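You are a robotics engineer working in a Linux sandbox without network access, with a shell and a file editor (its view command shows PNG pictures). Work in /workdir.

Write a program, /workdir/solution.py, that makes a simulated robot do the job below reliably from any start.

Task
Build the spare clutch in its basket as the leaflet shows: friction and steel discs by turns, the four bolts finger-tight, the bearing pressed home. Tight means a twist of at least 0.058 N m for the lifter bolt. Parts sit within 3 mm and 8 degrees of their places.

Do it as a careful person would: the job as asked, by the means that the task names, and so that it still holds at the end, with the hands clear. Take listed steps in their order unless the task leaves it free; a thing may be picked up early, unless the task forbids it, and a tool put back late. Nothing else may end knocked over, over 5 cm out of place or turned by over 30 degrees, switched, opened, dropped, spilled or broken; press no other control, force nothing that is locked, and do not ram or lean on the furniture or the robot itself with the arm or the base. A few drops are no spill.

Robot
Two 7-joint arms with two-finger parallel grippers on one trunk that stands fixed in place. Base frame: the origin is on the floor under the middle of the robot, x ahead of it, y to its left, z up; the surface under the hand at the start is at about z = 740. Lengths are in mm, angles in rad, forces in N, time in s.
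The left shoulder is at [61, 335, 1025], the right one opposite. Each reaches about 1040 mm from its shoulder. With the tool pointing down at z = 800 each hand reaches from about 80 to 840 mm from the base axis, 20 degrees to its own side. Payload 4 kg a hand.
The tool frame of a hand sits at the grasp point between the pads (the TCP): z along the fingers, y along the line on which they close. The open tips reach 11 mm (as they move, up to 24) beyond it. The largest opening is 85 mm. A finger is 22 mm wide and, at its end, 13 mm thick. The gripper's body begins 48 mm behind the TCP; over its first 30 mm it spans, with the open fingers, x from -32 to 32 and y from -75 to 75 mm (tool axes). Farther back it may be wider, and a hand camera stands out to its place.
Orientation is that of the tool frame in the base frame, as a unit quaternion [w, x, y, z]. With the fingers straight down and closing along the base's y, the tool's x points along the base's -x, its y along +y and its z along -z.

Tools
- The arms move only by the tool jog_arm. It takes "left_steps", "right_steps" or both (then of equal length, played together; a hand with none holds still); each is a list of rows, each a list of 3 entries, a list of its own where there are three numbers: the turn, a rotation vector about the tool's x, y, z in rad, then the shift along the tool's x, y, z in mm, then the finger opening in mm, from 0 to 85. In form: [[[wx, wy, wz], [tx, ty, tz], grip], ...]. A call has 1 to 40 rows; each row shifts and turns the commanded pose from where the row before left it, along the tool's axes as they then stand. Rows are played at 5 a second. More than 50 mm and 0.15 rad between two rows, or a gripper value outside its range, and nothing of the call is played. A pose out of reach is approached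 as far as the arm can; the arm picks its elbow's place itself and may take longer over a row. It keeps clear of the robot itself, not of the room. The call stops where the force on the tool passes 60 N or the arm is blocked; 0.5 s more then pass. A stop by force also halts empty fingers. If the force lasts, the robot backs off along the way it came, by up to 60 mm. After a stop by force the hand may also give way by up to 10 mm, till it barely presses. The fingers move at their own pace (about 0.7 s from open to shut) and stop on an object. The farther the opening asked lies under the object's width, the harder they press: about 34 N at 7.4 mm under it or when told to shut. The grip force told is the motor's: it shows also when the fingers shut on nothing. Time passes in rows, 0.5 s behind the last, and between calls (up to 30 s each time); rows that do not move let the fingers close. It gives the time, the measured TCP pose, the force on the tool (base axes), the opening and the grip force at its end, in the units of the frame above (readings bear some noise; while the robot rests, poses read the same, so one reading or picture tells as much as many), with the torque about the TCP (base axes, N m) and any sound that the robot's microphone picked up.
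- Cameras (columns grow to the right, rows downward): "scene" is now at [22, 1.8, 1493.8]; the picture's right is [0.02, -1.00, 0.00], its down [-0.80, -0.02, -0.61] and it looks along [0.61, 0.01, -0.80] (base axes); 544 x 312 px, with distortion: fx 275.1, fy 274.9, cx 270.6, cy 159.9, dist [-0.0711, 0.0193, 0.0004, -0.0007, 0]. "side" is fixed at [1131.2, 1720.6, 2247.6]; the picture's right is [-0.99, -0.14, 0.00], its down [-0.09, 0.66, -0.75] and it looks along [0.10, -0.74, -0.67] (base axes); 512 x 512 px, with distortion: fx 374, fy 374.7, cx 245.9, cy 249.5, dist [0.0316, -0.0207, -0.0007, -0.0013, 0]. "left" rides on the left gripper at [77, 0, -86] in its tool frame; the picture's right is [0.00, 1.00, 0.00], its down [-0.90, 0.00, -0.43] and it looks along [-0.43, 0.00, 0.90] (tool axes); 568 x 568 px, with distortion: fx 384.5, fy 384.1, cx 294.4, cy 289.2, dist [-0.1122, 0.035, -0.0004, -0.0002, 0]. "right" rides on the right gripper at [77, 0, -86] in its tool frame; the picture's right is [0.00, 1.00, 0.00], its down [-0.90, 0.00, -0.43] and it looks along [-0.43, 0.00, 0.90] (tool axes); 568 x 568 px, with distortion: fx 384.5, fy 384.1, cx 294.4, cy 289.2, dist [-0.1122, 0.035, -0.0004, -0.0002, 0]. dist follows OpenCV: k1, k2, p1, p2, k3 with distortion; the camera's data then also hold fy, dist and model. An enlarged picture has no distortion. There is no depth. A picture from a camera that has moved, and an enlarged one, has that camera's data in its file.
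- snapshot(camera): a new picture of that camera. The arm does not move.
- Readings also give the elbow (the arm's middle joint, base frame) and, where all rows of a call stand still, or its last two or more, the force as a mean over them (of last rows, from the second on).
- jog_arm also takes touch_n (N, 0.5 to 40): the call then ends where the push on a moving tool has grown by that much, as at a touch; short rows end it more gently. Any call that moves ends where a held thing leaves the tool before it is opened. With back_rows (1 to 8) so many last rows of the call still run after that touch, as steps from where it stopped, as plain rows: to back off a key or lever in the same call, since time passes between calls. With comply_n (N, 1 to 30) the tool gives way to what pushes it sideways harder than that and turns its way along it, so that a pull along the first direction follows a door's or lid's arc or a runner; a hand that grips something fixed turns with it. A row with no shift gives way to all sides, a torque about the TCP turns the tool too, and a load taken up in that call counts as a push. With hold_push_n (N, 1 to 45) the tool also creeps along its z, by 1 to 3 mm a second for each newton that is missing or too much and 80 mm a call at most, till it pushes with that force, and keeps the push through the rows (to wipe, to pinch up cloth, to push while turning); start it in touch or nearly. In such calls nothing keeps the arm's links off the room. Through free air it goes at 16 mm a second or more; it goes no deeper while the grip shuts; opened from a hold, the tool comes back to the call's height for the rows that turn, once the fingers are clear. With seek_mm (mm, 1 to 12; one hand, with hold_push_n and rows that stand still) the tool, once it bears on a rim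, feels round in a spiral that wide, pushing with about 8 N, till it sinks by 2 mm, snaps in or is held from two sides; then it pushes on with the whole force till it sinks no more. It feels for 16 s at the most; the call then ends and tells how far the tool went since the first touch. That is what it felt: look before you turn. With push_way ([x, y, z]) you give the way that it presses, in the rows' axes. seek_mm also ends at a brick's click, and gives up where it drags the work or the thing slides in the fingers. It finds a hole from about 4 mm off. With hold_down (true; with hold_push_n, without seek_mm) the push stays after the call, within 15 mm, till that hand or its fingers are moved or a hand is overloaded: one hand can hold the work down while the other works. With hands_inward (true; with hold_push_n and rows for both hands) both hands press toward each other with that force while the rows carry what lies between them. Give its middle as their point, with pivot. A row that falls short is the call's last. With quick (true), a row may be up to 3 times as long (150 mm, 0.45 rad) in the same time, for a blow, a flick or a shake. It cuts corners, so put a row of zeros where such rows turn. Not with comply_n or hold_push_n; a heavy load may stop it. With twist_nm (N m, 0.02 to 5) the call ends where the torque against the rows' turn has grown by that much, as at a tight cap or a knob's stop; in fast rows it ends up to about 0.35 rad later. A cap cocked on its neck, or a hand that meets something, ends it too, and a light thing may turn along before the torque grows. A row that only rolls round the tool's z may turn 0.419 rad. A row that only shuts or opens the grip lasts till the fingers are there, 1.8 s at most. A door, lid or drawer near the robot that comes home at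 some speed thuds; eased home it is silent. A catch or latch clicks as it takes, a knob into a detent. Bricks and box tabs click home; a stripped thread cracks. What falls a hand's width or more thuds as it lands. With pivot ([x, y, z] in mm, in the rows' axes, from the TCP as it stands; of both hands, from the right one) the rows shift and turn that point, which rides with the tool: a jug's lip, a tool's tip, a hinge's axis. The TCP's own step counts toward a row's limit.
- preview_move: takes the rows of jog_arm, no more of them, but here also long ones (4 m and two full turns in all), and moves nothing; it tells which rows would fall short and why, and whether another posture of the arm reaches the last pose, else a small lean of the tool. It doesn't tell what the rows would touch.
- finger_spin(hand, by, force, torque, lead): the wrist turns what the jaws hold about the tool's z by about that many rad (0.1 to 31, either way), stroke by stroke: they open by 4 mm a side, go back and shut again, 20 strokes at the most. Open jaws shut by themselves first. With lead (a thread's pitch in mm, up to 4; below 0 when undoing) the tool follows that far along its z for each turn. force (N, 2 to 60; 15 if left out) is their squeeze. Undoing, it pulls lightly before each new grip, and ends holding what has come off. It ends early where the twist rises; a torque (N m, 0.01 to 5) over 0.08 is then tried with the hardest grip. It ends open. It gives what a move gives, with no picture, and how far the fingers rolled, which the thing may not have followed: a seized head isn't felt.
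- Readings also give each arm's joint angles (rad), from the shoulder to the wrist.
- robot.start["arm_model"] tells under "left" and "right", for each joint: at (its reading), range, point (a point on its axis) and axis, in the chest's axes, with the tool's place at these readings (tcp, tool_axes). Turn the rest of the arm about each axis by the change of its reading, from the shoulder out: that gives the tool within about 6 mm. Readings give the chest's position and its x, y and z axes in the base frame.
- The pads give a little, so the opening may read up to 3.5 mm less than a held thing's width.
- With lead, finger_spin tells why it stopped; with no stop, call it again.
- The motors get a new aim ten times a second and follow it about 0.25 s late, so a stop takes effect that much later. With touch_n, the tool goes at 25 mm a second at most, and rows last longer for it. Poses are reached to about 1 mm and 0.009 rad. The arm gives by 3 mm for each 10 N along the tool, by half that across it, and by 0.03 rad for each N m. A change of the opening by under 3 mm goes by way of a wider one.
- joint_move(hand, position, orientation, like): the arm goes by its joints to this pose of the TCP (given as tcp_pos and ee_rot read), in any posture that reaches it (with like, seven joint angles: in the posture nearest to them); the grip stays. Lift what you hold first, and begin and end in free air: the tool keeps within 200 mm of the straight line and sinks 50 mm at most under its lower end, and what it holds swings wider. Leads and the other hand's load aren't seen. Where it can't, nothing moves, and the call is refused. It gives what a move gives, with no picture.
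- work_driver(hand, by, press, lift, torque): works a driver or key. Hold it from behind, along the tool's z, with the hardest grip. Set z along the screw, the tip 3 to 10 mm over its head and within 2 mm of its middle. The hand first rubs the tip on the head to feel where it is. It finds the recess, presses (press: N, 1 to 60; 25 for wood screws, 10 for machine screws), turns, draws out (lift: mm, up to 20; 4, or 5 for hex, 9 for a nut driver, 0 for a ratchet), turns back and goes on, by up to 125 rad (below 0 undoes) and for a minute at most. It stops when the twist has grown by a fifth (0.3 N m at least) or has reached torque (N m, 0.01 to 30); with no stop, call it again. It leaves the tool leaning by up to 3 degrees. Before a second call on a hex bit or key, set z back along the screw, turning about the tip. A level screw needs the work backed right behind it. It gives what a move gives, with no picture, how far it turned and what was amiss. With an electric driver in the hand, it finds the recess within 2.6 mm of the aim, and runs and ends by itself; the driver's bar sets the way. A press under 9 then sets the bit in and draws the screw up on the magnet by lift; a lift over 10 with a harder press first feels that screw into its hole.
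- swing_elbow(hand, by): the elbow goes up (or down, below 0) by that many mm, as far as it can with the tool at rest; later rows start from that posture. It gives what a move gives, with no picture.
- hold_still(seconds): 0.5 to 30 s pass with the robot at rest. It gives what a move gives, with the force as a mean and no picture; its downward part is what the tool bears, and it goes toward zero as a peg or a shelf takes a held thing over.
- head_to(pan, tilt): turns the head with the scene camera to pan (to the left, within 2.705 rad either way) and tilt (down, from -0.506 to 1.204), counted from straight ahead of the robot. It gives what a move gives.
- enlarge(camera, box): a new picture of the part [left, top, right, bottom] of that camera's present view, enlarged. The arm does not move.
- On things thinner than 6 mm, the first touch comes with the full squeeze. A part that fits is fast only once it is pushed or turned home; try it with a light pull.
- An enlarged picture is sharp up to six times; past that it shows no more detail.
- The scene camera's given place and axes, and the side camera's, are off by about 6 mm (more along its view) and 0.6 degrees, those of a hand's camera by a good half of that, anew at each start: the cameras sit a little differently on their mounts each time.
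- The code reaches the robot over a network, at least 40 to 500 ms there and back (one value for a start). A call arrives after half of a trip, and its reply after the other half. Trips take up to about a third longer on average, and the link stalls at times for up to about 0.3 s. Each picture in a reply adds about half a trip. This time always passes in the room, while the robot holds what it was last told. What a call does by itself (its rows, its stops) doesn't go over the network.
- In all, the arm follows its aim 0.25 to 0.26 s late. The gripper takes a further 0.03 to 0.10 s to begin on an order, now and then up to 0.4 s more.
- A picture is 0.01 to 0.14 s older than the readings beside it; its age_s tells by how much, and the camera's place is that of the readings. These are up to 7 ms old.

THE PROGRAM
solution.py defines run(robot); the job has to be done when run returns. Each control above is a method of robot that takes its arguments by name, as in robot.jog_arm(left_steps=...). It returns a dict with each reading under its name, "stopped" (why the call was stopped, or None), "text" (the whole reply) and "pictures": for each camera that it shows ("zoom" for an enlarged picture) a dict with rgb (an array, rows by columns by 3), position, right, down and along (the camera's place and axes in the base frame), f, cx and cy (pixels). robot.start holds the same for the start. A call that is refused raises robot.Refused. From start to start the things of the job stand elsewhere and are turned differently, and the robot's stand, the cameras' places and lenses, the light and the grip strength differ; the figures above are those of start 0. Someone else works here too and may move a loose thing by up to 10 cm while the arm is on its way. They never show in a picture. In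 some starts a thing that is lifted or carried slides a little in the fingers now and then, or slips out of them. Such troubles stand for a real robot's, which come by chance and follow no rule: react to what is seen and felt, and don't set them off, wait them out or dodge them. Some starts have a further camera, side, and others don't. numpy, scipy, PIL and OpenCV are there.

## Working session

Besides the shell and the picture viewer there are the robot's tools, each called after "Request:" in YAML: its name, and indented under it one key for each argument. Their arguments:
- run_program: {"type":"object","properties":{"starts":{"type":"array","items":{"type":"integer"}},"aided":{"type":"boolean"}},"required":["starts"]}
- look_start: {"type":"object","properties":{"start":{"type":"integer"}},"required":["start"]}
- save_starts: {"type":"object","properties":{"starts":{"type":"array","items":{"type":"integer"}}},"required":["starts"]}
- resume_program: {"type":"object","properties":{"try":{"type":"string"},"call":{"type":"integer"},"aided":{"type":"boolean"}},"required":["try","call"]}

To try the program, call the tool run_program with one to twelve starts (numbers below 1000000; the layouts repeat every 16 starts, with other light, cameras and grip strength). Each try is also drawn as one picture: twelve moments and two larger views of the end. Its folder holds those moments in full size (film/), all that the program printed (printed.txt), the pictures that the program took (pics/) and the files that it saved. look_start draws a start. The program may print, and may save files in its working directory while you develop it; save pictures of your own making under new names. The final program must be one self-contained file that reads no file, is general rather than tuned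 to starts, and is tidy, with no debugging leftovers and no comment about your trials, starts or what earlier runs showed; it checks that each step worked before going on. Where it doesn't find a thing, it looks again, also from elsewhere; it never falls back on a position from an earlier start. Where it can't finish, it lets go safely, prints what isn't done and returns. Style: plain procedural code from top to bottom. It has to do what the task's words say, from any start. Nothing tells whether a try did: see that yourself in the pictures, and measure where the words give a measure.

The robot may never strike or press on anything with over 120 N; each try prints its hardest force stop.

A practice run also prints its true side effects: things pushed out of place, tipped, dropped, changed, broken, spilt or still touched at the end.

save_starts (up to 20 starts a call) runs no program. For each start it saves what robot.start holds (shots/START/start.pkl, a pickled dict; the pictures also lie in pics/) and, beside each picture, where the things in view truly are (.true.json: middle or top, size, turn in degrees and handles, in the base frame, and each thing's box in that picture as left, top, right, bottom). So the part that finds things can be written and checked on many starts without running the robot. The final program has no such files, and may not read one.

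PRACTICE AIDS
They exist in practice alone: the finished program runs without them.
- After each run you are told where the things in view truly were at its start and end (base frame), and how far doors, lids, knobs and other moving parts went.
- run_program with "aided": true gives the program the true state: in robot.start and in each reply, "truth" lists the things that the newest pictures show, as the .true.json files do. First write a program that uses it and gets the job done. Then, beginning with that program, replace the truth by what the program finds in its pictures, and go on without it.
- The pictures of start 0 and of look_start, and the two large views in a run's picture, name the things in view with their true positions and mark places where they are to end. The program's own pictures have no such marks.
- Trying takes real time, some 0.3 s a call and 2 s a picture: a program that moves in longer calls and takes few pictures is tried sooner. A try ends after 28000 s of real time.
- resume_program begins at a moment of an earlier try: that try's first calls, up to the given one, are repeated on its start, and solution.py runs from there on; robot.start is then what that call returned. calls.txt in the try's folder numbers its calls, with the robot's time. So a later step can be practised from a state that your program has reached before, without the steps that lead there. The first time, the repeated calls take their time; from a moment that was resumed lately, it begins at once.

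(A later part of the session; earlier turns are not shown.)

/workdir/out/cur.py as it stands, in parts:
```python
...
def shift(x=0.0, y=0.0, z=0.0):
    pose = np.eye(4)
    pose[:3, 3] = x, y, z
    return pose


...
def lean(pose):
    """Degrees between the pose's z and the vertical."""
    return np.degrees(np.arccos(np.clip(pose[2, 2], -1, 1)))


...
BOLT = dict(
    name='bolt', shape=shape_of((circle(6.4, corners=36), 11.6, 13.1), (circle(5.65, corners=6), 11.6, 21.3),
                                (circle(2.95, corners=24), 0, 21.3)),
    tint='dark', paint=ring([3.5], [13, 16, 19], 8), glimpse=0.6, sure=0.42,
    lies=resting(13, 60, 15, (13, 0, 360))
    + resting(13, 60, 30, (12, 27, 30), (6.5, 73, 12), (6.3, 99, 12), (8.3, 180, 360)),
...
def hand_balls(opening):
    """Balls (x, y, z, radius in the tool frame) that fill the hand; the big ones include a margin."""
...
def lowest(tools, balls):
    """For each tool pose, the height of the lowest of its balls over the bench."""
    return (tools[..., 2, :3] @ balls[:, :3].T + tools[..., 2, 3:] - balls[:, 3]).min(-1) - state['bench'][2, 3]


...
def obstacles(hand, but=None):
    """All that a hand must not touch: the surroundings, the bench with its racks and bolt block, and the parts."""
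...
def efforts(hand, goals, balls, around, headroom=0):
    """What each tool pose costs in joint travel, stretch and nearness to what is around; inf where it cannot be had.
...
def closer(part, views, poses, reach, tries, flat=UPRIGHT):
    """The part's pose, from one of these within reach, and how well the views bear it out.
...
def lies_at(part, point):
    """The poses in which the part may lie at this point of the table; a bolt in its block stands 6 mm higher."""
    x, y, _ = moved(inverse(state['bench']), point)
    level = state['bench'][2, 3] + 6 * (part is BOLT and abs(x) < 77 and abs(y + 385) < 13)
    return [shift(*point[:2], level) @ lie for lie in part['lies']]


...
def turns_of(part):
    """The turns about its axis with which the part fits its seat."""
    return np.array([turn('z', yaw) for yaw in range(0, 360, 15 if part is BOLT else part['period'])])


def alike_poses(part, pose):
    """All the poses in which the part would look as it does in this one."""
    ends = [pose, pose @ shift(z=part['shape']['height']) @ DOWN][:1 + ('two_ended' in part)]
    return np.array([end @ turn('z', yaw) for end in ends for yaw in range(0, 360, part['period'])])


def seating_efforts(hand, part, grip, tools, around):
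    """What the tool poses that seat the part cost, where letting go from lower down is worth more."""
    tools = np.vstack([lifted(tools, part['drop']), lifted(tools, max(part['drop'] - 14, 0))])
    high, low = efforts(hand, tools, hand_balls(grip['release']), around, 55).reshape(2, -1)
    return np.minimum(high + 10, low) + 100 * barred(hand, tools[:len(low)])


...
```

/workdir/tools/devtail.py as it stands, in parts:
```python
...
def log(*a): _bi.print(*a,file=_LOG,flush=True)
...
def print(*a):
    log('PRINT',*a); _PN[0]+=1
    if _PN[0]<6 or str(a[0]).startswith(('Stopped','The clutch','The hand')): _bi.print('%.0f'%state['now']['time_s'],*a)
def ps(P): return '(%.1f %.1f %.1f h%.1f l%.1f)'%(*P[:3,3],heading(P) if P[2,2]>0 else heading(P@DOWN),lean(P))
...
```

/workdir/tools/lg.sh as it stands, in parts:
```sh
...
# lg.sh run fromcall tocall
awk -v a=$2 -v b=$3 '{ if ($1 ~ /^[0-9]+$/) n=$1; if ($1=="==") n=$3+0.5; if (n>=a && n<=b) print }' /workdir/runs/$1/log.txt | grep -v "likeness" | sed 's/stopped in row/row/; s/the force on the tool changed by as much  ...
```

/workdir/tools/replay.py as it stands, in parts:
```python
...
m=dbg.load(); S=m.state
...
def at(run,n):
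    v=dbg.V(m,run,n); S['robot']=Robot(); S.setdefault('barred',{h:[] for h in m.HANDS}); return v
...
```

```bash
cd /workdir && cat > out/t11.py <<'EOF'
import sys; sys.path.insert(0,'/workdir/tools')
import numpy as np
from replay import *
v=at('022_start54',115)
pose=m.shift(567.5,-184.2,747.5)
vs=[dbg.V(m,'022_start54',114),v]; at('022_start54',115)
pose,s=m.closer(m.BOLT,vs,m.lies_at(m.BOLT,np.array([572,-181,747])),14,3); print(dbg.ps(m,pose),s,pose[:3,2],S['bench'][:3,3])
th=dict(part=m.BOLT,pose=pose)
lif=[t for t in S['built'] if t['part'] is m.LIFTER][0]
for hand in m.HANDS:
  around=m.obstacles(hand)
  for g in m.BOLT['grips']:
    tools=m.alike_poses(m.BOLT,pose)@g['tool']; tools=tools[np.abs(tools[:,2,1])<0.6]
    if not len(tools): continue
    balls=np.vstack([m.hand_balls(g['opening']),m.hand_balls(g['width'])])
    tk=m.efforts(hand,tools,balls,around,55)
    if 180-m.lean(g['tool'])>60:
        i=np.argmax(m.lowest(tools,balls))
        se=[m.seating_efforts(hand,m.BOLT,g,lif['pose']@m.shift(x,y,1.7)@m.turns_of(m.BOLT)@g['tool'],around).min() for x,y in m.POSTS]
        if np.isfinite(tk.min()) or hand=='right' and g['cost']<0: print(hand,'tau %.0f cost %.1f'%(180-m.lean(g['tool']),g['cost']),'take %.1f'%tk.min(),'low %.1f'%m.lowest(tools,balls)[i],'tilt %.0f'%(180-m.lean(tools[i])),np.round(se,0))
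EOF
python out/t11.py
```

```text
(567.6 -184.3 747.1 h-9.8 l80.9) 0.5601332856269859 [ 0.83  0.53 -0.16] [586.36 -29.9  740.22]
right tau 73 cost -4.8 take inf low -9.1 tilt 31 [6. 6. 5. 5.]
right tau 73 cost -6.8 take inf low -10.8 tilt 31 [6. 6. 5. 5.]
right tau 73 cost -8.8 take inf low -12.5 tilt 31 [6. 6. 5. 5.]
right tau 73 cost -0.2 take inf low -4.6 tilt 26 [6. 6. 5. 5.]
right tau 73 cost -2.2 take inf low -6.4 tilt 26 [6. 6. 5. 5.]
right tau 73 cost -4.2 take inf low -8.2 tilt 26 [6. 6. 5. 5.]
right tau 73 cost -0.2 take inf low -11.8 tilt 38 [6. 6. 5. 5.]
right tau 73 cost -2.2 take inf low -13.4 tilt 38 [6. 6. 5. 5.]
right tau 73 cost -4.2 take inf low -14.9 tilt 38 [6. 6. 5. 5.]
right tau 73 cost -4.8 take inf low -9.1 tilt 31 [6. 5. 4. 5.]
right tau 73 cost -6.8 take inf low -10.8 tilt 31 [6. 5. 4. 5.]
right tau 73 cost -8.8 take inf low -12.5 tilt 31 [6. 5. 4. 5.]
right tau 73 cost -0.2 take inf low -4.6 tilt 26 [6. 5. 4. 5.]
right tau 73 cost -2.2 take inf low -6.4 tilt 26 [6. 5. 4. 5.]
right tau 73 cost -4.2 take inf low -8.2 tilt 26 [6. 5. 4. 5.]
right tau 73 cost -0.2 take inf low -11.8 tilt 38 [6. 5. 4. 5.]
right tau 73 cost -2.2 take inf low -13.4 tilt 38 [6. 5. 4. 5.]
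right tau 73 cost -4.2 take inf low -14.9 tilt 38 [6. 5. 4. 5.]
right tau 90 cost -0.5 take inf low -6.8 tilt 20 [20. 12.  5.  6.]
right tau 90 cost -2.5 take inf low -8.7 tilt 20 [22. 12.  5.  6.]
right tau 90 cost -4.5 take inf low -10.5 tilt 20 [23. 11.  5.  6.]
right tau 90 cost -0.5 take inf low -6.8 tilt 20 [inf inf inf inf]
right tau 90 cost -2.5 take inf low -8.7 tilt 20 [inf inf inf inf]
right tau 90 cost -4.5 take inf low -10.5 tilt 20 [inf inf inf inf]
```

```bash
cd /workdir && grep -n "^== call\|PRINT" runs/022_start56/log.txt | sed -n 13,22p; awk '/install LIFTER/{p=1} /install BOLT/{p=0} p' runs/022_start56/log.txt | grep -v "likeness" | cut -c1-200 | sed 's/the force on the tool changed by as much as was asked/touch/' | head -120
```

```text
432:== call 257 t614 cpu98 install SPRING
469:== call 277 t660 cpu102 install LIFTER
490:PRINT Trying again: the fingers hold 0 mm instead of 60 mm.
515:PRINT Trying again: the fingers hold 0 mm instead of 60 mm.
541:PRINT Trying again: the fingers hold 0 mm instead of 60 mm.
623:== call 366 t908 cpu163 install BOLT
659:== call 387 t954 cpu170 install BOLT
696:== call 409 t1000 cpu175 install BOLT
731:== call 429 t1043 cpu179 install BOLT
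766:== call 449 t1087 cpu184 tighten 
== call 277 t660 cpu102 install LIFTER
    278 667 jm r (815.8 -289.8 941.2 h-150 l30.2) w23.5/0 F[ 0 -1  0] e[-0.7  0.1  0.3]   
    279 pic v077
  notice -> LIF(921.3 -230.0 740.3 h12.6 l0.0)1.10 | 6 hints BOL(904 -219)0.53
    280 675 jm r (855.8 -212.0 902.8 h-15 l30.2) w23.5/0 F[0 0 0] e[-0.1  0.5  0.1]   
    281 pic v078
  closer -> LIFTER (921.2 -230.0 739.3 h12.7 l0.1) 0.81 T[[-0.8 -0. ] z[740.0, 749.0] y-77.0 t0]
  find -> LIFTER (921.2 -230.0 739.3 h12.7 l0.1) T[[-0.8 -0. ] z[740.0, 749.0] y-77.0 t0]
  TROUBLE in choose_grip no hand can get at the lifter plate
  choose_grip -> right w60 c14.6 (916.1 -231.2 764.2 h-167 l35.9)
    282 688 jm r (916.0 -231.0 821.0 h-168 l36.1) w23.5/0 F[1 0 0] e[-0.1  0.2 -0.2]   
    283 690 jog r (916.2 -231.1 821.7 h-167 l36.1) w84.7/0 F[0 0 0]   
    284 pic v079
  best_turn -> LIFTER (921.4 -230.4 739.2 h12.6 l0.1) 0.81 T[[-0.6 -0.4] z[740.0, 749.0] y-77.0 t0]
  choose_grip -> right w60 c14.6 (916.2 -231.6 764.1 h-167 l35.9)
    285 694 jm r (916.2 -231.1 821.6 h-167 l36.1) w84.7/0 F[ 1 -1  0] e[-0.   0.5  0.4]   
    286 697 jog r (917.0 -231.8 770.1 h-167 l36.1) w84.7/0 F[ 0  0 -1]   
    287 698 jog r (916.3 -231.3 764.5 h-167 l36.1) w84.7/0 F[-1  0 -1]   
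    288 700 jog r (919.0 -232.5 773.8 h-168 l36.5) w0.1/25 F[ 1 -1  1] STOP stopped in row 4 (right hand): the held thing left the tool  
  TROUBLE in pick the fingers hold 0 mm instead of 60 mm
PRINT Trying again: the fingers hold 0 mm instead of 60 mm.
    289 702 jog r (919.0 -232.6 773.8 h-168 l36.5) w84.0/0 F[0 0 0]   
    290 705 jog r (918.3 -232.8 808.9 h-168 l36.5) w84.0/0 F[0 0 0]   
    291 707 jm r (799.0 -302.0 999.2 h-150 l30.3) w84.0/0 F[-1  0  0] e[-0.3 -0.3 -0.6]   
    292 pic v080
  notice -> LIF(922.1 -218.0 740.4 h13.3 l0.0)1.10 BEA(767.6 -263.9 740.4 h-0.7 l0.0)1.07 BOL(751.1 -216.5 740.4 h32.6 l0.0)1.06 | 6 hints 
    293 711 jm r (816.8 -278.4 940.4 h-150 l30.1) w84.0/0 F[ 0  0 -1] e[-0.2  0.3 -0.6]   
    294 pic v081
  notice -> LIF(921.8 -218.3 740.3 h13.3 l0.0)1.10 | 6 hints BOL(904 -208)0.54
    295 719 jm r (856.1 -200.7 902.2 h-15 l29.8) w84.0/0 F[1 0 0] e[-0.3  0.  -0.5]   
    296 pic v082
  closer -> LIFTER (921.7 -218.3 739.2 h13.3 l0.1) 0.81 T[[-1.3 -0.3] z[740.0, 749.0] y-77.0 t0]
  find -> LIFTER (921.7 -218.3 739.2 h13.3 l0.1) T[[-1.3 -0.3] z[740.0, 749.0] y-77.0 t0]
  TROUBLE in choose_grip no hand can get at the lifter plate
  choose_grip -> right w60 c14.6 (916.6 -219.5 764.1 h-167 l35.9)
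    297 732 jm r (916.6 -219.0 808.3 h-167 l36.0) w84.0/0 F[0 0 0] e[ 0.   0.5 -0.9]   
    298 pic v083
  best_turn -> LIFTER (921.9 -218.5 739.0 h13.3 l0.1) 0.81 T[[-1.1 -0.5] z[740.0, 749.0] y-77.0 t0]
  choose_grip -> right w60 c14.6 (916.8 -219.8 764.0 h-167 l36.0)
    299 736 jm r (916.7 -219.1 808.4 h-167 l36.0) w84.0/0 F[0 0 0] e[-0.1  0.7 -0.8]   
    300 738 jog r (916.9 -219.8 769.4 h-167 l35.9) w84.0/0 F[0 0 0]   
    301 740 jog r (916.9 -220.0 763.6 h-167 l36.0) w84.0/0 F[ 0  0 -1]   
    302 742 jog r (919.6 -218.2 773.9 h-167 l36.7) w0.1/22 F[ 0 -1  0] STOP stopped in row 4 (right hand): the held thing left the tool  
  TROUBLE in pick the fingers hold 0 mm instead of 60 mm
PRINT Trying again: the fingers hold 0 mm instead of 60 mm.
    303 744 jog r (920.3 -218.2 773.2 h-167 l36.6) w84.3/0 F[0 0 1]   
    304 746 jog r (920.8 -218.3 810.0 h-167 l36.6) w84.3/0 F[1 0 0]   
    305 748 jm r (800.7 -287.2 999.4 h-150 l30.1) w84.3/0 F[-1  0 -1] e[ 0.1  0.1 -0.4]   
    306 pic v084
  notice -> LIF(927.7 -217.5 740.4 h10.6 l0.0)1.11 BOL(750.8 -216.5 740.4 h32.3 l0.0)1.03 | 6 hints BOL(912 -205)0.52
    307 752 jm r (822.2 -278.1 940.8 h-150 l30.0) w84.3/0 F[0 0 0] e[-0.3  0.1 -0.2]   
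    308 pic v085
  notice -> LIF(927.9 -217.7 740.3 h10.6 l0.0)1.09 | 6 hints 
    309 760 jm r (862.5 -200.5 902.9 h-15 l30.1) w84.3/0 F[ 0 -1 -1] e[-0.  -0.4  0.2]   
    310 pic v086
  closer -> LIFTER (927.9 -217.4 739.1 h10.6 l0.1) 0.80 T[[-1.1  0.5] z[740.0, 749.0] y-80.0 t0]
  find -> LIFTER (927.9 -217.4 739.1 h10.6 l0.1) T[[-1.1  0.5] z[740.0, 749.0] y-80.0 t0]
  TROUBLE in choose_grip no hand can get at the lifter plate
  choose_grip -> right w60 c14.6 (922.7 -218.5 764.0 h-169 l35.9)
    311 772 jm r (922.8 -219.0 809.9 h-169 l36.0) w84.3/0 F[0 0 0] e[ 0.1 -0.6  0.9]   
    312 pic v087
  best_turn -> LIFTER (927.7 -218.0 739.2 h10.6 l0.1) 0.80 T[[-1.2 -0. ] z[740.0, 749.0] y-80.0 t0]
  choose_grip -> right w60 c14.6 (922.6 -219.0 764.1 h-169 l35.9)
    313 776 jm r (922.8 -218.9 809.9 h-169 l36.0) w84.3/0 F[-1  0  0] e[0.3 0.1 0.9]   
    314 778 jog r (923.3 -218.7 769.2 h-169 l36.0) w84.3/0 F[0 0 1]   
    315 780 jog r (922.4 -220.0 764.9 h-169 l36.0) w84.3/0 F[1 0 0]   
    316 781 jm r (922.5 -218.9 765.1 h-169 l36.0) w84.3/0 F[0 0 0] e[-0.   0.1  1. ]   
    317 783 jog r (925.5 -220.3 773.7 h-170 l36.8) w0.0/24 F[0 0 1] STOP stopped in row 4 (right hand): the held thing left the tool  
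  TROUBLE in pick the fingers hold 0 mm instead of 60 mm
PRINT Trying again: the fingers hold 0 mm instead of 60 mm.
    318 785 jog r (925.5 -220.5 773.6 h-170 l36.8) w84.4/0 F[0 0 0]   
    319 786 jog r (925.4 -220.7 808.6 h-170 l36.6) w84.4/0 F[0 0 1]   
    320 789 jm r (792.4 -255.6 999.3 h-165 l30.1) w84.4/0 F[0 0 0] e[ 0.4  0.7 -0.5]   
    321 pic v088
  notice -> LIF(929.9 -215.7 740.4 h11.4 l0.0)1.12 | 6 hints BOL(947 -227)0.56 BOL(941 -198)0.55
    322 794 jm r (812.8 -247.8 941.5 h-165 l30.1) w84.4/0 F[0 0 1] e[ 0.2 -0.7  0.5]   
    323 pic v089
  notice -> LIF(929.9 -215.8 740.3 h11.4 l0.0)1.10 | 6 hints BOL(914 -204)0.50
    324 804 jm r (864.5 -198.8 903.6 h-15 l29.9) w84.4/0 F[0 0 0] e[-0.  -0.6  0.9]   
    325 pic v090
  closer -> LIFTER (929.8 -215.9 739.2 h11.4 l0.1) 0.80 T[[-1.2  0. ] z[740.0, 749.0] y-79.0 t0]
  find -> LIFTER (929.8 -215.9 739.2 h11.4 l0.1) T[[-1.2  0. ] z[740.0, 749.0] y-79.0 t0]
  TROUBLE in choose_grip no hand can get at the lifter plate
  choose_grip -> right w60 c14.6 (924.6 -217.0 764.2 h-169 l35.9)
    326 817 jm r (924.4 -217.6 809.6 h-168 l35.8) w84.4/0 F[-1 -1  0] e[-0.2 -0.6  0.4]   
    327 pic v091
  best_turn -> LIFTER (930.0 -216.4 739.1 h11.4 l0.1) 0.80 T[[-1.  -0.4] z[740.0, 749.0] y-79.0 t0]
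  choose_grip -> right w60 c14.6 (924.8 -217.5 764.0 h-169 l35.9)
    328 820 jm r (924.4 -217.6 809.6 h-168 l35.8) w84.4/0 F[0 0 0] e[-0.4 -0.1  0.4]   
    329 822 jog r (925.5 -218.0 769.2 h-169 l35.8) w84.4/0 F[ 0  0 -1]   
    330 824 jog r (924.6 -217.1 765.4 h-169 l35.9) w84.4/0 F[0 0 0]   
    331 826 jog r (925.9 -214.9 771.1 h-169 l36.3) w7.6/31 F[1 1 1] STOP stopped in row 4 (right hand): the held thing left the tool  
  pick -> right
  put_aside right
    332 831 jog r (926.4 -214.3 834.0 h-169 l36.2) w7.6/31 F[0 0 0]   
    333 833 jog r (924.3 -218.4 826.7 h-168 l36.2) w7.6/31 F[0 0 0]   
    334 837 jm r (711.1 -141.0 831.0 h-168 l36.0) w7.3/31 F[0 0 0] e[ 0.2 -0.   0.6]   
    335 841 jog r (710.3 -142.1 783.3 h-168 l36.0) w0.0/24 F[ 0  0 -1] STOP stopped in row 18 (right hand): the held thing left the tool  
    336 843 jog r (710.4 -141.9 782.7 h-168 l36.0) w84.3/0 F[1 0 0]   
    337 845 jog r (711.0 -141.3 806.5 h-168 l36.0) w84.3/0 F[0 0 0]   
    338 848 jm r (620.7 -165.8 1020.3 h-165 l20.1) w84.3/0 F[-1  0  0] e[-0.1  0.1  0.3]   
    339 pic v092
  notice -> LIF(716.6 -156.6 740.3 h19.5 l0.0)1.20 BEA(767.6 -262.9 740.4 h-0.6 l0.0)1.04 BOL(607.3 -225.0 740.4 h-0.0 l0.0)1.01 BOL(751.2 -215.5 740.4 h34.4 l0.0)1.00 | 6 hints BOL(735 -166)0.63 BOL(
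    340 853 jm r (634.3 -178.7 958.5 h-165 l20.0) w84.3/0 F[ 0  0 -1] e[ 0.3  0.  -0.6]   
    341 pic v093
  notice -> LIF(716.5 -157.1 740.3 h19.5 l0.0)1.19 BEA(767.5 -263.4 740.4 h0.1 l0.0)1.02 BOL(607.2 -225.7 740.4 h1.8 l0.0)1.02 BOL(751.2 -216.1 740.4 h33.9 l0.0)1.02 | 6 hints 
    342 862 jm r (706.0 -195.4 911.6 h75 l19.9) w84.3/0 F[ 0  0 -1] e[-0.3 -0.3 -0.5]   
    343 pic v094
  closer -> LIFTER (716.1 -157.5 739.6 h19.5 l0.0) 0.87 T[[-0.9 -0.5] z[740.0, 749.0] y-71.0 t0]
    344 865 jm r (689.6 -204.4 1025.7 h60 l10.3) w84.3/0 F[ 0  0 -1] e[ 0.3 -0.7  1. ]   
    345 pic v095
  notice -> LIF(715.7 -157.8 740.3 h19.4 l0.0)1.04 BEA(766.8 -263.8 740.4 h0.2 l0.0)1.07 BOL(606.7 -225.6 740.4 h1.8 l0.0)1.13 BOL(750.5 -216.3 740.4 h29.9 l0.0)1.01 | 6 hints 
    346 870 jm r (699.2 -187.1 972.8 h60 l10.2) w84.3/0 F[0 0 0] e[ 0.  -0.7 -0.3]   
    347 pic v096
  notice -> LIF(716.0 -157.8 740.3 h19.4 l0.0)1.01 BEA(767.1 -263.9 740.4 h0.2 l0.0)1.02 BOL(750.8 -216.5 740.4 h40.3 l0.0)0.99 | 6 hints 
    348 880 jm r (698.6 -168.2 914.9 h-150 l0.2) w84.3/0 F[1 0 1] e[ 0.2 -0.3 -0.5]   
    349 pic v097
  closer -> LIFTER (716.6 -157.1 739.2 h19.5 l0.0) 0.78 T[[-0.4 -0.1] z[740.0, 749.0] y-71.0 t0]
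  find -> LIFTER (716.6 -157.1 739.2 h19.5 l0.0) T[[-0.4 -0.1] z[740.0, 749.0] y-71.0 t0]
  choose_grip -> right w51 c1.5 (714.6 -157.8 762.1 h-161 l6.0)
```

```bash
cd /workdir && for r in 018_start8 019_start40 022_start53 022_start58; do echo $r; awk '/install LIFTER/{p=1} /install BOLT/{p=0} p' runs/$r/log.txt | grep  "choose_grip\|PRINT\|TROUBLE\|w[3-7][0-9.]*/[1-9]\|put_as" | cut -c1-150 | sed 's/the force on the tool changed by as much as was asked/touch/' | head -14; done; echo; grep -h -B1 "^  pick -> " runs/022_*/log.txt runs/018_*/log.txt | grep -o "w[0-9.]*/" | tr -d 'w/' | sort -n | awk '{printf "%s ", $1}'
```

```text
018_start8
  TROUBLE in choose_grip no hand can get at the lifter plate
  choose_grip -> right w72 c17.8 (915.0 -230.6 760.7 h177.6 l36.0)
  choose_grip -> right w72 c17.8 (914.9 -230.5 760.2 h177.6 l36.0)
    302 796 jog r (915.3 -230.6 764.3 h177.6 l36.4) w47.8/24 F[0 0 3]   
    303 804 jog r (805.7 -188.7 769.3 h177.5 l36.6) w43.7/19 F[ 2 -1  8]   
  choose_grip -> right w51 c3.0 (804.9 -188.8 763.0 h177.7 l12.0)
  choose_grip -> right w72 c9.0 (806.8 -191.2 758.8 h-137.3 l12.1)
  choose_grip -> right w72 c9.0 (806.7 -191.2 758.9 h-137.3 l12.1)
    319 840 jog r (806.7 -191.0 759.2 h-137.4 l11.9) w70.4/24 F[0 0 1]   
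    320 842 jog r (805.9 -190.9 818.2 h-137.4 l11.9) w70.4/24 F[ 0  0 -1]   
    321 844 jm r (632.3 66.9 854.6 h-132.6 l11.9) w70.4/24 F[0 1 0] e[-0.3 -0.1 -0.2]   
    323 845 jm r (632.7 66.2 845.9 h-132.2 l11.9) w70.4/24 F[1 0 0] e[-0.2 -0.5  0.3]   
    324 848 jog r (633.2 66.8 835.2 h-132.1 l12.0) w70.4/24 F[ 0 -1  4]   
019_start40
  TROUBLE in choose_grip no hand can get at the lifter plate
  choose_grip -> right w60 c14.6 (915.9 -230.4 763.7 h13 l35.9)
  choose_grip -> right w60 c14.6 (916.2 -230.1 763.7 h13 l35.9)
    451 1060 jog r (916.4 -229.7 764.5 h13 l36.0) w47.5/20 F[0 1 2]   
  put_aside right
    452 1063 jog r (917.2 -229.3 823.6 h13 l35.9) w47.5/21 F[ 1 -1 -1]   
    453 1064 jm r (915.7 -230.5 883.3 h13 l35.7) w47.5/21 F[-1  0  0] e[-0.5 -0.4 -0.4]   
  TROUBLE in travel there is no clear way for the right arm
PRINT Trying again: there is no clear way for the right arm.
    457 1066 hold_still r (915.8 -230.3 883.2 h13 l35.9) w47.5/20 F[ 0  0 -1]   
  put_aside right
    459 1068 jm r (916.1 -230.1 908.1 h13 l35.9) w47.5/21 F[ 0  0 -1] e[-0.1 -0.  -0.6]   
  TROUBLE in travel there is no clear way for the right arm
PRINT Letting go here: there is no clear way for the right arm.
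022_start53
  choose_grip -> right w72 c14.8 (850.1 -239.4 760.3 h26 l24.0)
  choose_grip -> right w72 c14.8 (850.1 -239.2 759.9 h26 l24.0)
    286 586 jog r (849.9 -239.5 759.7 h26 l24.0) w70.2/39 F[0 0 0]   
    287 588 jog r (849.2 -239.8 815.3 h26 l23.9) w70.2/39 F[0 0 0]   
    288 593 jm r (624.1 -86.3 866.2 h133 l24.1) w70.2/39 F[1 0 0] e[ 0.5 -0.1  0.4]   
    289 594 jm r (537.0 67.0 856.0 h133 l24.0) w70.2/39 F[0 0 0] e[-0.1  0.1  0.4]   
    291 596 jm r (537.1 67.3 846.9 h134 l24.1) w70.2/40 F[ 0 -1  0] e[-0.1  0.3  0.9]   
    292 598 jog r (537.3 66.8 835.9 h134 l24.0) w70.2/40 F[ 0 -1  0] STOP stopped in row 9 (right hand): the force on the tool changed by as much as w
022_start58
  choose_grip -> right w51 c0.0 (637.0 -210.5 762.6 h-34 l0.0)
  choose_grip -> right w51 c0.0 (636.8 -210.6 762.4 h-34 l0.0)
    303 701 jog r (636.8 -210.5 762.3 h-34 l0.3) w51.2/32 F[0 0 0]   
    304 703 jog r (636.8 -210.6 818.0 h-34 l0.3) w51.2/32 F[0 0 0]   
    305 704 jm r (566.9 -210.0 848.7 h-34 l0.2) w51.2/32 F[1 0 0] e[0.1 0.6 0.3]   
    306 707 jm r (335.2 70.8 857.9 h1 l0.1) w51.2/32 F[ 0  0 -1] e[-0.3  0.2 -0.2]   
    308 709 jm r (334.9 70.0 848.1 h0 l0.1) w51.2/32 F[-1  0  0] e[-0.2 -0.5 -0.3]   
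    309 712 jog r (335.2 70.9 838.2 h0 l0.1) w51.2/31 F[1 1 0] STOP stopped in row 9 (right hand): the force on the tool changed by as much as was ask

5.8 7.6 9.5 9.7 9.8 9.8 9.8 9.8 9.8 9.8 9.8 9.9 9.9 9.9 9.9 9.9 9.9 9.9 9.9 9.9 10.0 10.0 10.0 10.0 10.0 10.0 10.0 10.0 10.0 10.0 10.0 10.0 10.0 10.0 10.0 10.0 10.0 10.0 10.0 10.0 10.0 10.0 10.0 10.0 10.0 10.0 10.0 10.0 10.1 10.1 10.1 10.1 10.1 10.1 10.1 10.1 10.1 10.1 10.1 10.1 10.1 10.1 10.1 10.2 10.2 10.2 10.2 10.2 10.2 10.2 10.2 10.2 10.2 10.2 10.2 10.2 10.3 10.3 10.3 10.3 10.3 10.4 10.4 10.4 10.4 10.4 10.5 10.5 10.5 10.6 10.6 10.6 10.6 10.6 10.6 10.6 10.7 10.7 10.7 10.8 10.8 10.8 10.8 10.8 10.8 10.8 10.9 10.9 10.9 11.0 11.0 11.0 11.1 11.1 11.1 11.1 11.1 11.1 11.2 11.2 11.2 11.2 11.2 11.2 11.2 11.2 11.2 11.3 11.3 11.3 11.3 11.3 11.3 11.3 11.3 11.3 11.4 11.4 11.4 11.4 11.5 11.6 11.7 12.3 12.3 12.5 12.6 12.8 12.8 12.8 12.8 12.9 13.0 13.0 14.5 14.6 14.6 14.7 14.7 14.8 14.8 14.9 14.9 15.0 15.0 15.0 15.1 15.1 15.1 15.2 15.2 15.2 15.3 15.4 15.5 15.5 15.5 15.6 15.6 15.6 15.6 15.7 15.7 15.7 15.8 15.8 15.8 15.9 15.9 15.9 15.9 16.0 16.0 16.0 16.0 16.0 16.1 16.1 16.1 16.1 16.1 16.1 16.1 16.1 16.1 16.2 16.2 16.2 16.2 16.2 16.3 16.3 16.3 16.3 16.4 16.4 16.4 16.4 16.4 16.4 16.4 16.5 16.5 16.5 16.5 16.5 16.6 16.6 16.7 17.1 17.2 17.2 17.2 17.2 17.2 17.2 17.4 17.4 17.4 17.4 17.4 17.4 17.5 17.5 17.5 17.5 17.6 17.6 17.6 17.6 17.6 17.6 17.6 17.6 17.6 17.6 17.7 17.7 17.7 17.7 17.7 17.7 17.7 17.7 17.7 17.7 17.7 17.7 17.7 17.7 17.8 17.8 17.8 17.8 17.8 17.8 17.8 17.8 17.8 17.8 17.9 17.9 17.9 17.9 17.9 17.9 17.9 18.0 18.0 18.0 18.0 18.0 18.0 18.0 18.0 18.0 18.0 18.0 18.0 18.0 18.0 18.0 18.0 18.0 18.0 18.0 18.1 18.1 18.1 18.1 18.1 18.1 18.1 18.1 18.1 18.1 18.1 18.2 18.2 18.2 18.3 26.5 26.6 26.7 26.7 26.7 26.7 26.7 26.7 26.7 26.7 26.7 26.7 26.8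 26.8 26.8 26.9 26.9 26.9 26.9 26.9 27.0 27.0 27.0 27.2 27.2 27.3 27.4 27.4 27.6 27.6 27.7 27.8 27.9 27.9 28.0 28.0 28.1 51.0 51.1 51.1 51.2 51.2 51.3 51.3 51.3 51.4 51.4 51.6 51.7 51.8 51.8 51.9 52.0 53.7 64.9 65.0 65.1 65.1 65.1 65.1 65.1 65.1 65.2 65.2 65.2 65.2 65.2 65.2 65.2 65.2 65.2 65.3 65.3 65.3 65.3 65.3 65.4 65.5 70.2 70.2 70.4 70.4 70.4 
```

```bash
cd /workdir && for r in 52 59 60; do echo == $r; grep -n "TROUBLE" runs/022_start$r/log.txt | cut -c1-160; done; python - <<'EOF'
import re
def show(run,pat,before,after,k=0):
    L=open('/workdir/runs/%s/log.txt'%run).read().split('\n')
    i=[j for j,l in enumerate(L) if pat in l and 'TROUBLE' in l][k]
    print('-----',run,pat)
    for l in L[i-before:i+after]:
        if 'likeness' not in l: print(l.replace('the force on the tool changed by as much as was asked','touch').strip()[:200])
show('022_start52','not where it was',9,12)
show('022_start59','not where it was',9,12)
EOF
```

```text
== 52
154:  TROUBLE in travel the left hand was stopped as it rose (stopped in row 5 (left hand): the held thing left the tool; the commanded pose is now the measured
439:  TROUBLE in size_up the spring is not where it was
661:  TROUBLE in check_hold the bolt has slipped
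== 59
374:  TROUBLE in size_up the spring is not where it was
== 60
598:  TROUBLE in travel the right arm was stopped on its way (stopped (right hand): the held thing left the tool; the commanded pose is now the measured one)
640:  TROUBLE in pick the fingers hold 0 mm instead of 10 mm
654:  TROUBLE in choose_grip no hand can get at the bolt
702:  TROUBLE in travel there is no clear way for the right arm
721:  TROUBLE in choose_grip no hand can get at the bolt
750:  TROUBLE in choose_grip no hand can get at the bolt
791:  TROUBLE in travel the right arm was stopped on its way (stopped (right hand): the held thing left the tool; the commanded pose is now the measured one)
----- 022_start52 not where it was
260 pic v072
closer -> SPRING (561.1 -266.0 740.8 h0.9 l0.1) 0.67 T[[1.  0.1] z[740.0, 772.0] y-162.0 t0]
find -> SPRING (561.1 -266.0 740.8 h0.9 l0.1) T[[1.  0.1] z[740.0, 772.0] y-162.0 t0]
choose_grip -> right w18 c0.0 (561.0 -265.9 786.7 h-119 l0.1)
261 639 jm r (560.8 -266.4 831.6 h-119 l0.3) w23.7/0 F[0 0 0] e[-0.3 -0.5 -0. ]
262 641 jog r (560.8 -266.3 831.8 h-119 l0.3) w31.8/0 F[-1  0  1]
263 pic v073
best_turn -> SPRING (561.2 -266.2 740.6 h2.0 l0.2) 0.00 T[[-2.8 61.9] z[740.0, 772.0] y-167.0 t0]
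TROUBLE in size_up the spring is not where it was
PRINT Trying again: the spring is not where it was.
264 644 jm r (560.6 -261.3 1036.3 h-90 l0.2) w31.8/0 F[1 0 0] e[-0.2  0.   0. ]
265 pic v074
notice -> SPR(564.1 -327.1 741.2 h-1.2 l0.0)1.05 BEA(710.8 -337.1 741.2 h0.1 l0.0)1.12 BOL(526.9 -217.0 741.3 h40.6 l0.0)1.00 BOL(436.9 -218.0 741.2 h1.4 l0.0)1.03 BOL(507.2 -315.8 741.2 h29.3 l0.0)0.
266 649 jm r (564.3 -352.4 906.8 h-90 l0.1) w31.8/0 F[0 0 0] e[ 0.2 -0.4 -0.3]
267 pic v075
notice -> SPR(564.4 -328.2 741.2 h1.6 l0.1)1.00 SPR(457.6 -414.7 741.2 h1.2 l0.0)1.04 BOL(507.6 -316.5 741.2 h14.7 l0.0)1.00 | 8 hints
268 659 jm r (561.4 -317.2 877.9 h105 l9.9) w31.8/0 F[0 0 1] e[-0.1 -0.   0.1]
269 pic v076
closer -> SPRING (564.5 -328.7 740.6 h2.4 l0.1) 0.68 T[[ 0.6 -0.7] z[740.0, 772.0] y-167.0 t0]
----- 022_start59 not where it was
224 pic v063
closer -> SPRING (633.4 -298.9 740.4 h3.8 l0.2) 0.60 T[[0.4 1.2] z[740.0, 772.0] y132.0 t0]
find -> SPRING (633.4 -298.9 740.4 h3.8 l0.2) T[[0.4 1.2] z[740.0, 772.0] y132.0 t0]
choose_grip -> right w18 c0.0 (633.4 -298.7 786.3 h79 l0.2)
225 546 jm r (633.5 -298.0 831.1 h79 l0.3) w23.5/0 F[ 0 -1  0] e[ 0.   0.7 -0.2]
226 548 jog r (633.4 -299.3 831.4 h79 l0.3) w32.6/0 F[0 0 0]
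227 pic v064
best_turn -> SPRING (633.3 -298.8 740.3 h4.4 l0.4) 0.00 T[[ 41.3 -40.7] z[740.0, 772.0] y134.0 t0]
TROUBLE in size_up the spring is not where it was
PRINT Trying again: the spring is not where it was.
228 551 jm r (631.4 -303.4 1036.0 h60 l0.0) w32.6/0 F[ 0  0 -1] e[0.5 0.2 0.2]
229 pic v065
notice -> LIF(633.9 -216.6 740.7 h4.8 l0.0)0.85 SPR(593.2 -257.8 740.7 h0.0 l0.0)1.13 SPR(553.3 -268.7 740.7 h0.6 l0.0)1.12 BEA(685.1 -356.6 740.7 h-0.1 l0.0)1.12 BOL(617.0 -429.5 740.8 h43.2 l0.0)0.8
230 557 jm r (610.8 -240.2 906.4 h45 l0.1) w32.6/0 F[1 0 0] e[-0.   0.  -0.2]
231 pic v066
notice -> LIF(633.5 -216.3 740.6 h4.8 l0.0)0.99 SPR(592.8 -257.6 740.7 h1.1 l0.0)1.05 SPR(553.2 -268.3 740.7 h0.7 l0.0)1.05 | 9 hints BOL(655 -230)0.55
232 569 jm r (583.2 -263.7 877.2 h-150 l10.0) w32.6/0 F[ 0 -1  0] e[ 0.3 -0.3 -0.1]
233 pic v067
closer -> SPRING (593.1 -257.3 740.0 h-0.2 l0.1) 0.69 T[[1.1 0.7] z[740.0, 772.0] y134.0 t0]
```

```bash
cd /workdir && sed -n 612,790p runs/022_start60/log.txt | grep -v "likeness\|pic v\|notice\|closer" | sed 's/the force on the tool changed by as much as was asked/touch/; s/^ *//' | cut -c1-150 | grep -v "^[0-9]* [0-9]* jm"
```

```text
hunt -> BOLT (531.5 -25.9 809.2 h-43.6 l139.7) 0.32 T[[-18.7 -21.6] z[817.0, 839.0] y-176.0 t0]
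find -> BOLT (547.7 -156.9 746.8 h-87.4 l96.3) T[[ 1.1 -0.4] z[738.0, 755.0] y-136.0 t96]
choose_grip -> right w10 c4.0 (568.1 -175.9 764.8 h135 l7.1)
best_turn -> BOLT (547.8 -156.9 747.4 h-82.6 l96.1) 0.70 T[[ 1.2 -0.4] z[738.0, 755.0] y-136.0 t96]
choose_grip -> right w10 c22.1 (571.6 -176.7 766.5 h-48 l48.7)
best_turn -> BOLT (547.8 -157.3 746.7 h-79.5 l97.0) 0.65 T[[ 1.3 -0.8] z[738.0, 755.0] y-136.0 t96]
choose_grip -> right w10 c26.6 (568.5 -180.5 765.5 h-44 l49.2)
374 854 jog r (568.9 -180.6 771.1 h-44 l49.1) w24.1/0 F[0 1 0]   
375 857 jog r (569.4 -181.7 764.6 h-44 l49.2) w24.1/0 F[0 0 1] STOP stopped in row 8 (right hand): touch  
376 859 jog r (569.4 -181.8 764.5 h-44 l49.2) w0.0/26 F[-1  1  0]   
TROUBLE in pick the fingers hold 0 mm instead of 10 mm
PRINT Trying again: the fingers hold 0 mm instead of 10 mm.
377 860 jog r (569.4 -181.8 764.6 h-44 l49.2) w23.9/0 F[ 0 -1  0]   
378 862 jog r (568.6 -181.7 816.6 h-44 l49.2) w23.9/0 F[-1  0  1]   
find -> BOLT (543.1 -136.2 747.4 h-142.9 l98.0) T[[ 0.5 -0.1] z[736.0, 757.0] y-3.0 t100]
TROUBLE in choose_grip no hand can get at the bolt
choose_grip -> right w10 c25.5 (542.5 -145.4 767.2 h70 l10.8)
386 886 jog r (541.9 -145.1 820.1 h70 l10.7) w20.0/0 F[ 0 -1  0]   
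best_turn -> BOLT (543.1 -136.1 747.0 h-142.6 l97.4) 0.62 T[[ 0.5 -0. ] z[736.0, 757.0] y-3.0 t100]
choose_grip -> right w10 c25.5 (542.7 -145.2 766.9 h70 l10.6)
389 891 jog r (542.1 -145.9 771.7 h70 l10.5) w20.0/0 F[1 0 0]   
390 893 jog r (543.1 -145.6 766.8 h70 l10.5) w20.0/0 F[0 0 0] STOP stopped in row 8 (right hand): touch  
391 895 jog r (543.1 -145.6 766.7 h70 l10.5) w12.8/30 F[0 0 0]   
pick -> right
put_aside right
392 898 jog r (543.7 -144.8 825.9 h70 l10.5) w12.8/30 F[0 1 0]   
394 905 jog r (471.7 -198.7 767.6 h70 l19.7) w12.8/30 F[0 1 0] STOP stopped in row 22 (right hand): touch  
395 906 jog r (472.8 -197.8 768.3 h70 l19.7) w20.4/0 F[1 0 1]   
396 908 jog r (473.1 -197.4 824.5 h70 l19.6) w20.4/0 F[0 0 0]   
find -> BOLT (469.3 -199.1 746.7 h-100.9 l95.4) T[[0.3 0.1] z[737.0, 756.0] y-19.0 t94]
choose_grip -> right w10 c4.0 (457.6 -224.1 765.1 h67 l6.5)
404 936 jog r (457.6 -224.2 818.7 h68 l6.3) w24.7/0 F[1 0 0]   
best_turn -> BOLT (469.2 -199.0 747.1 h-101.7 l94.1) 0.71 T[[0.2 0.1] z[737.0, 756.0] y-19.0 t94]
choose_grip -> right w10 c4.0 (457.4 -223.5 766.1 h68 l6.2)
407 941 jog r (456.7 -223.9 770.4 h68 l6.2) w24.7/0 F[0 0 0]   
408 944 jog r (457.4 -223.8 765.4 h68 l6.2) w24.7/0 F[0 1 0] STOP stopped in row 8 (right hand): touch  
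409 946 jog r (458.2 -224.0 765.6 h68 l6.2) w10.0/33 F[0 0 1]   
pick -> right
410 948 jog r (458.7 -224.8 824.1 h68 l6.2) w10.0/33 F[1 0 0]   
412 joint_move EXC it found no way there; nothing moved
check_hold (517.9 -48.8 853.3 h-134.3 l0.2)
check_hold -> (518.1 -49.5 852.9 h-94.4 l1.0) [-0.5 -0.1 -1.1 -0.  -0.4  0.6]0.53 [-0.5  0.  -1.1  0.   0.1  0.8]0.63 [-0.5  0.2 -0.8 -0.   0.5 -0.6]0
refine -> LIFTER (535.3 -30.4 814.8 h1.3 l0.0) from (536.1 -29.7 815.0 h1.0 l0.0) 0.94 T[[ 0.3 -0.4] z[816.0, 824.0] y-89.0 t0]
TROUBLE in travel there is no clear way for the right arm
PRINT Trying again: there is no clear way for the right arm.
416 960 hold_still r (507.6 -66.4 879.2 h-119 l90.1) w10.0/33 F[-1  0  0]   
put_aside right
419 969 jog r (486.8 -189.7 772.6 h-107 l65.0) w10.0/33 F[ 0 -1 -1] STOP stopped in row 23 (right hand): touch  
420 970 jog r (486.8 -189.5 772.7 h-107 l65.1) w23.7/0 F[0 1 0]   
421 973 jog r (485.2 -188.6 824.4 h-107 l65.0) w23.7/0 F[ 0  0 -1]   
find -> BOLT (495.2 -178.5 747.8 h58.8 l100.8) T[[0.7 0.6] z[736.0, 757.0] y-177.0 t99]
TROUBLE in choose_grip no hand can get at the bolt
choose_grip -> right w10 c29.2 (495.2 -174.0 767.5 h-104 l5.1)
429 997 jog r (495.4 -174.1 821.1 h-104 l5.2) w20.0/0 F[1 0 0]   
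best_turn -> BOLT (495.2 -178.6 748.4 h51.5 l99.7) 0.66 T[[0.7 0.6] z[736.0, 757.0] y-177.0 t99]
choose_grip -> right w10 c29.2 (497.8 -175.2 768.2 h-105 l7.2)
432 1002 jog r (498.7 -176.0 773.5 h-105 l7.1) w20.0/0 F[0 0 0]   
433 1004 jog r (498.8 -175.3 768.1 h-105 l7.1) w20.0/0 F[0 0 0]   
435 1007 jog r (498.1 -175.2 768.1 h-105 l7.2) w12.3/32 F[1 0 0]   
pick -> right
put_aside right
436 1009 jog r (497.3 -175.3 827.2 h-105 l7.2) w12.3/33 F[0 0 0]   
438 1018 jog r (552.0 -227.6 767.5 h-108 l33.5) w12.3/32 F[ 0 -1  0] STOP stopped in row 21 (right hand): touch  
439 1019 jog r (551.7 -227.1 768.1 h-108 l33.4) w19.9/0 F[0 0 1]   
440 1021 jog r (552.4 -227.8 824.2 h-108 l33.3) w19.9/0 F[1 0 0]   
find -> BOLT (551.5 -217.9 747.9 h32.2 l101.2) T[[0.7 1. ] z[736.0, 757.0] y179.0 t100]
TROUBLE in choose_grip no hand can get at the bolt
choose_grip -> right w10 c25.5 (554.5 -208.4 767.4 h72 l11.2)
best_turn -> BOLT (551.6 -218.2 749.4 h48.0 l104.6) 0.63 T[[0.8 0.6] z[736.0, 757.0] y179.0 t100]
choose_grip -> right w10 c25.5 (556.3 -208.1 768.1 h71 l15.0)
450 1049 jog r (556.5 -207.3 772.8 h71 l14.8) w20.0/0 F[ 0  0 -1]   
451 1051 jog r (557.5 -207.6 766.2 h71 l14.7) w20.4/0 F[0 0 2]   
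452 1053 jog r (557.5 -207.9 766.2 h71 l14.8) w13.0/33 F[0 0 3]   
pick -> right
put_aside right
453 1056 jog r (556.7 -207.3 826.1 h71 l14.8) w13.0/33 F[0 0 1]   
456 1065 jog r (551.2 -221.3 767.5 h61 l19.4) w13.0/33 F[ 0 -1  1] STOP stopped in row 21 (right hand): touch  
457 1066 jog r (551.5 -221.1 768.2 h61 l19.5) w20.6/0 F[1 0 2]   
458 1068 jog r (552.5 -221.9 822.8 h61 l19.3) w20.6/0 F[0 0 0]   
find -> BOLT (595.8 -414.5 746.2 h29.0 l0.0) T[[0.9 0.5] z[746.0, 767.0] y-90.0 t0]
choose_grip -> right w10 c0.0 (595.9 -414.5 783.9 h-151 l0.0)
466 1090 jog r (595.8 -414.6 829.5 h-151 l0.2) w24.5/0 F[0 1 0]   
best_turn -> BOLT (595.7 -414.5 746.2 h27.0 l0.1) 0.72 T[[0.7 0.5] z[746.0, 767.0] y-90.0 t0]
choose_grip -> right w10 c0.0 (595.7 -414.4 783.9 h-153 l0.1)
469 1094 jog r (595.7 -414.8 790.5 h-153 l0.2) w24.5/0 F[0 0 0]   
470 1096 jog r (595.6 -414.6 784.5 h-153 l0.2) w24.5/0 F[0 1 0]   
471 1098 jog r (595.5 -414.4 784.8 h-153 l0.2) w10.0/33 F[0 1 0]   
pick -> right
472 1100 jog r (596.1 -414.6 837.2 h-153 l0.4) w0.3/26 F[ 0  0 -1]   
```

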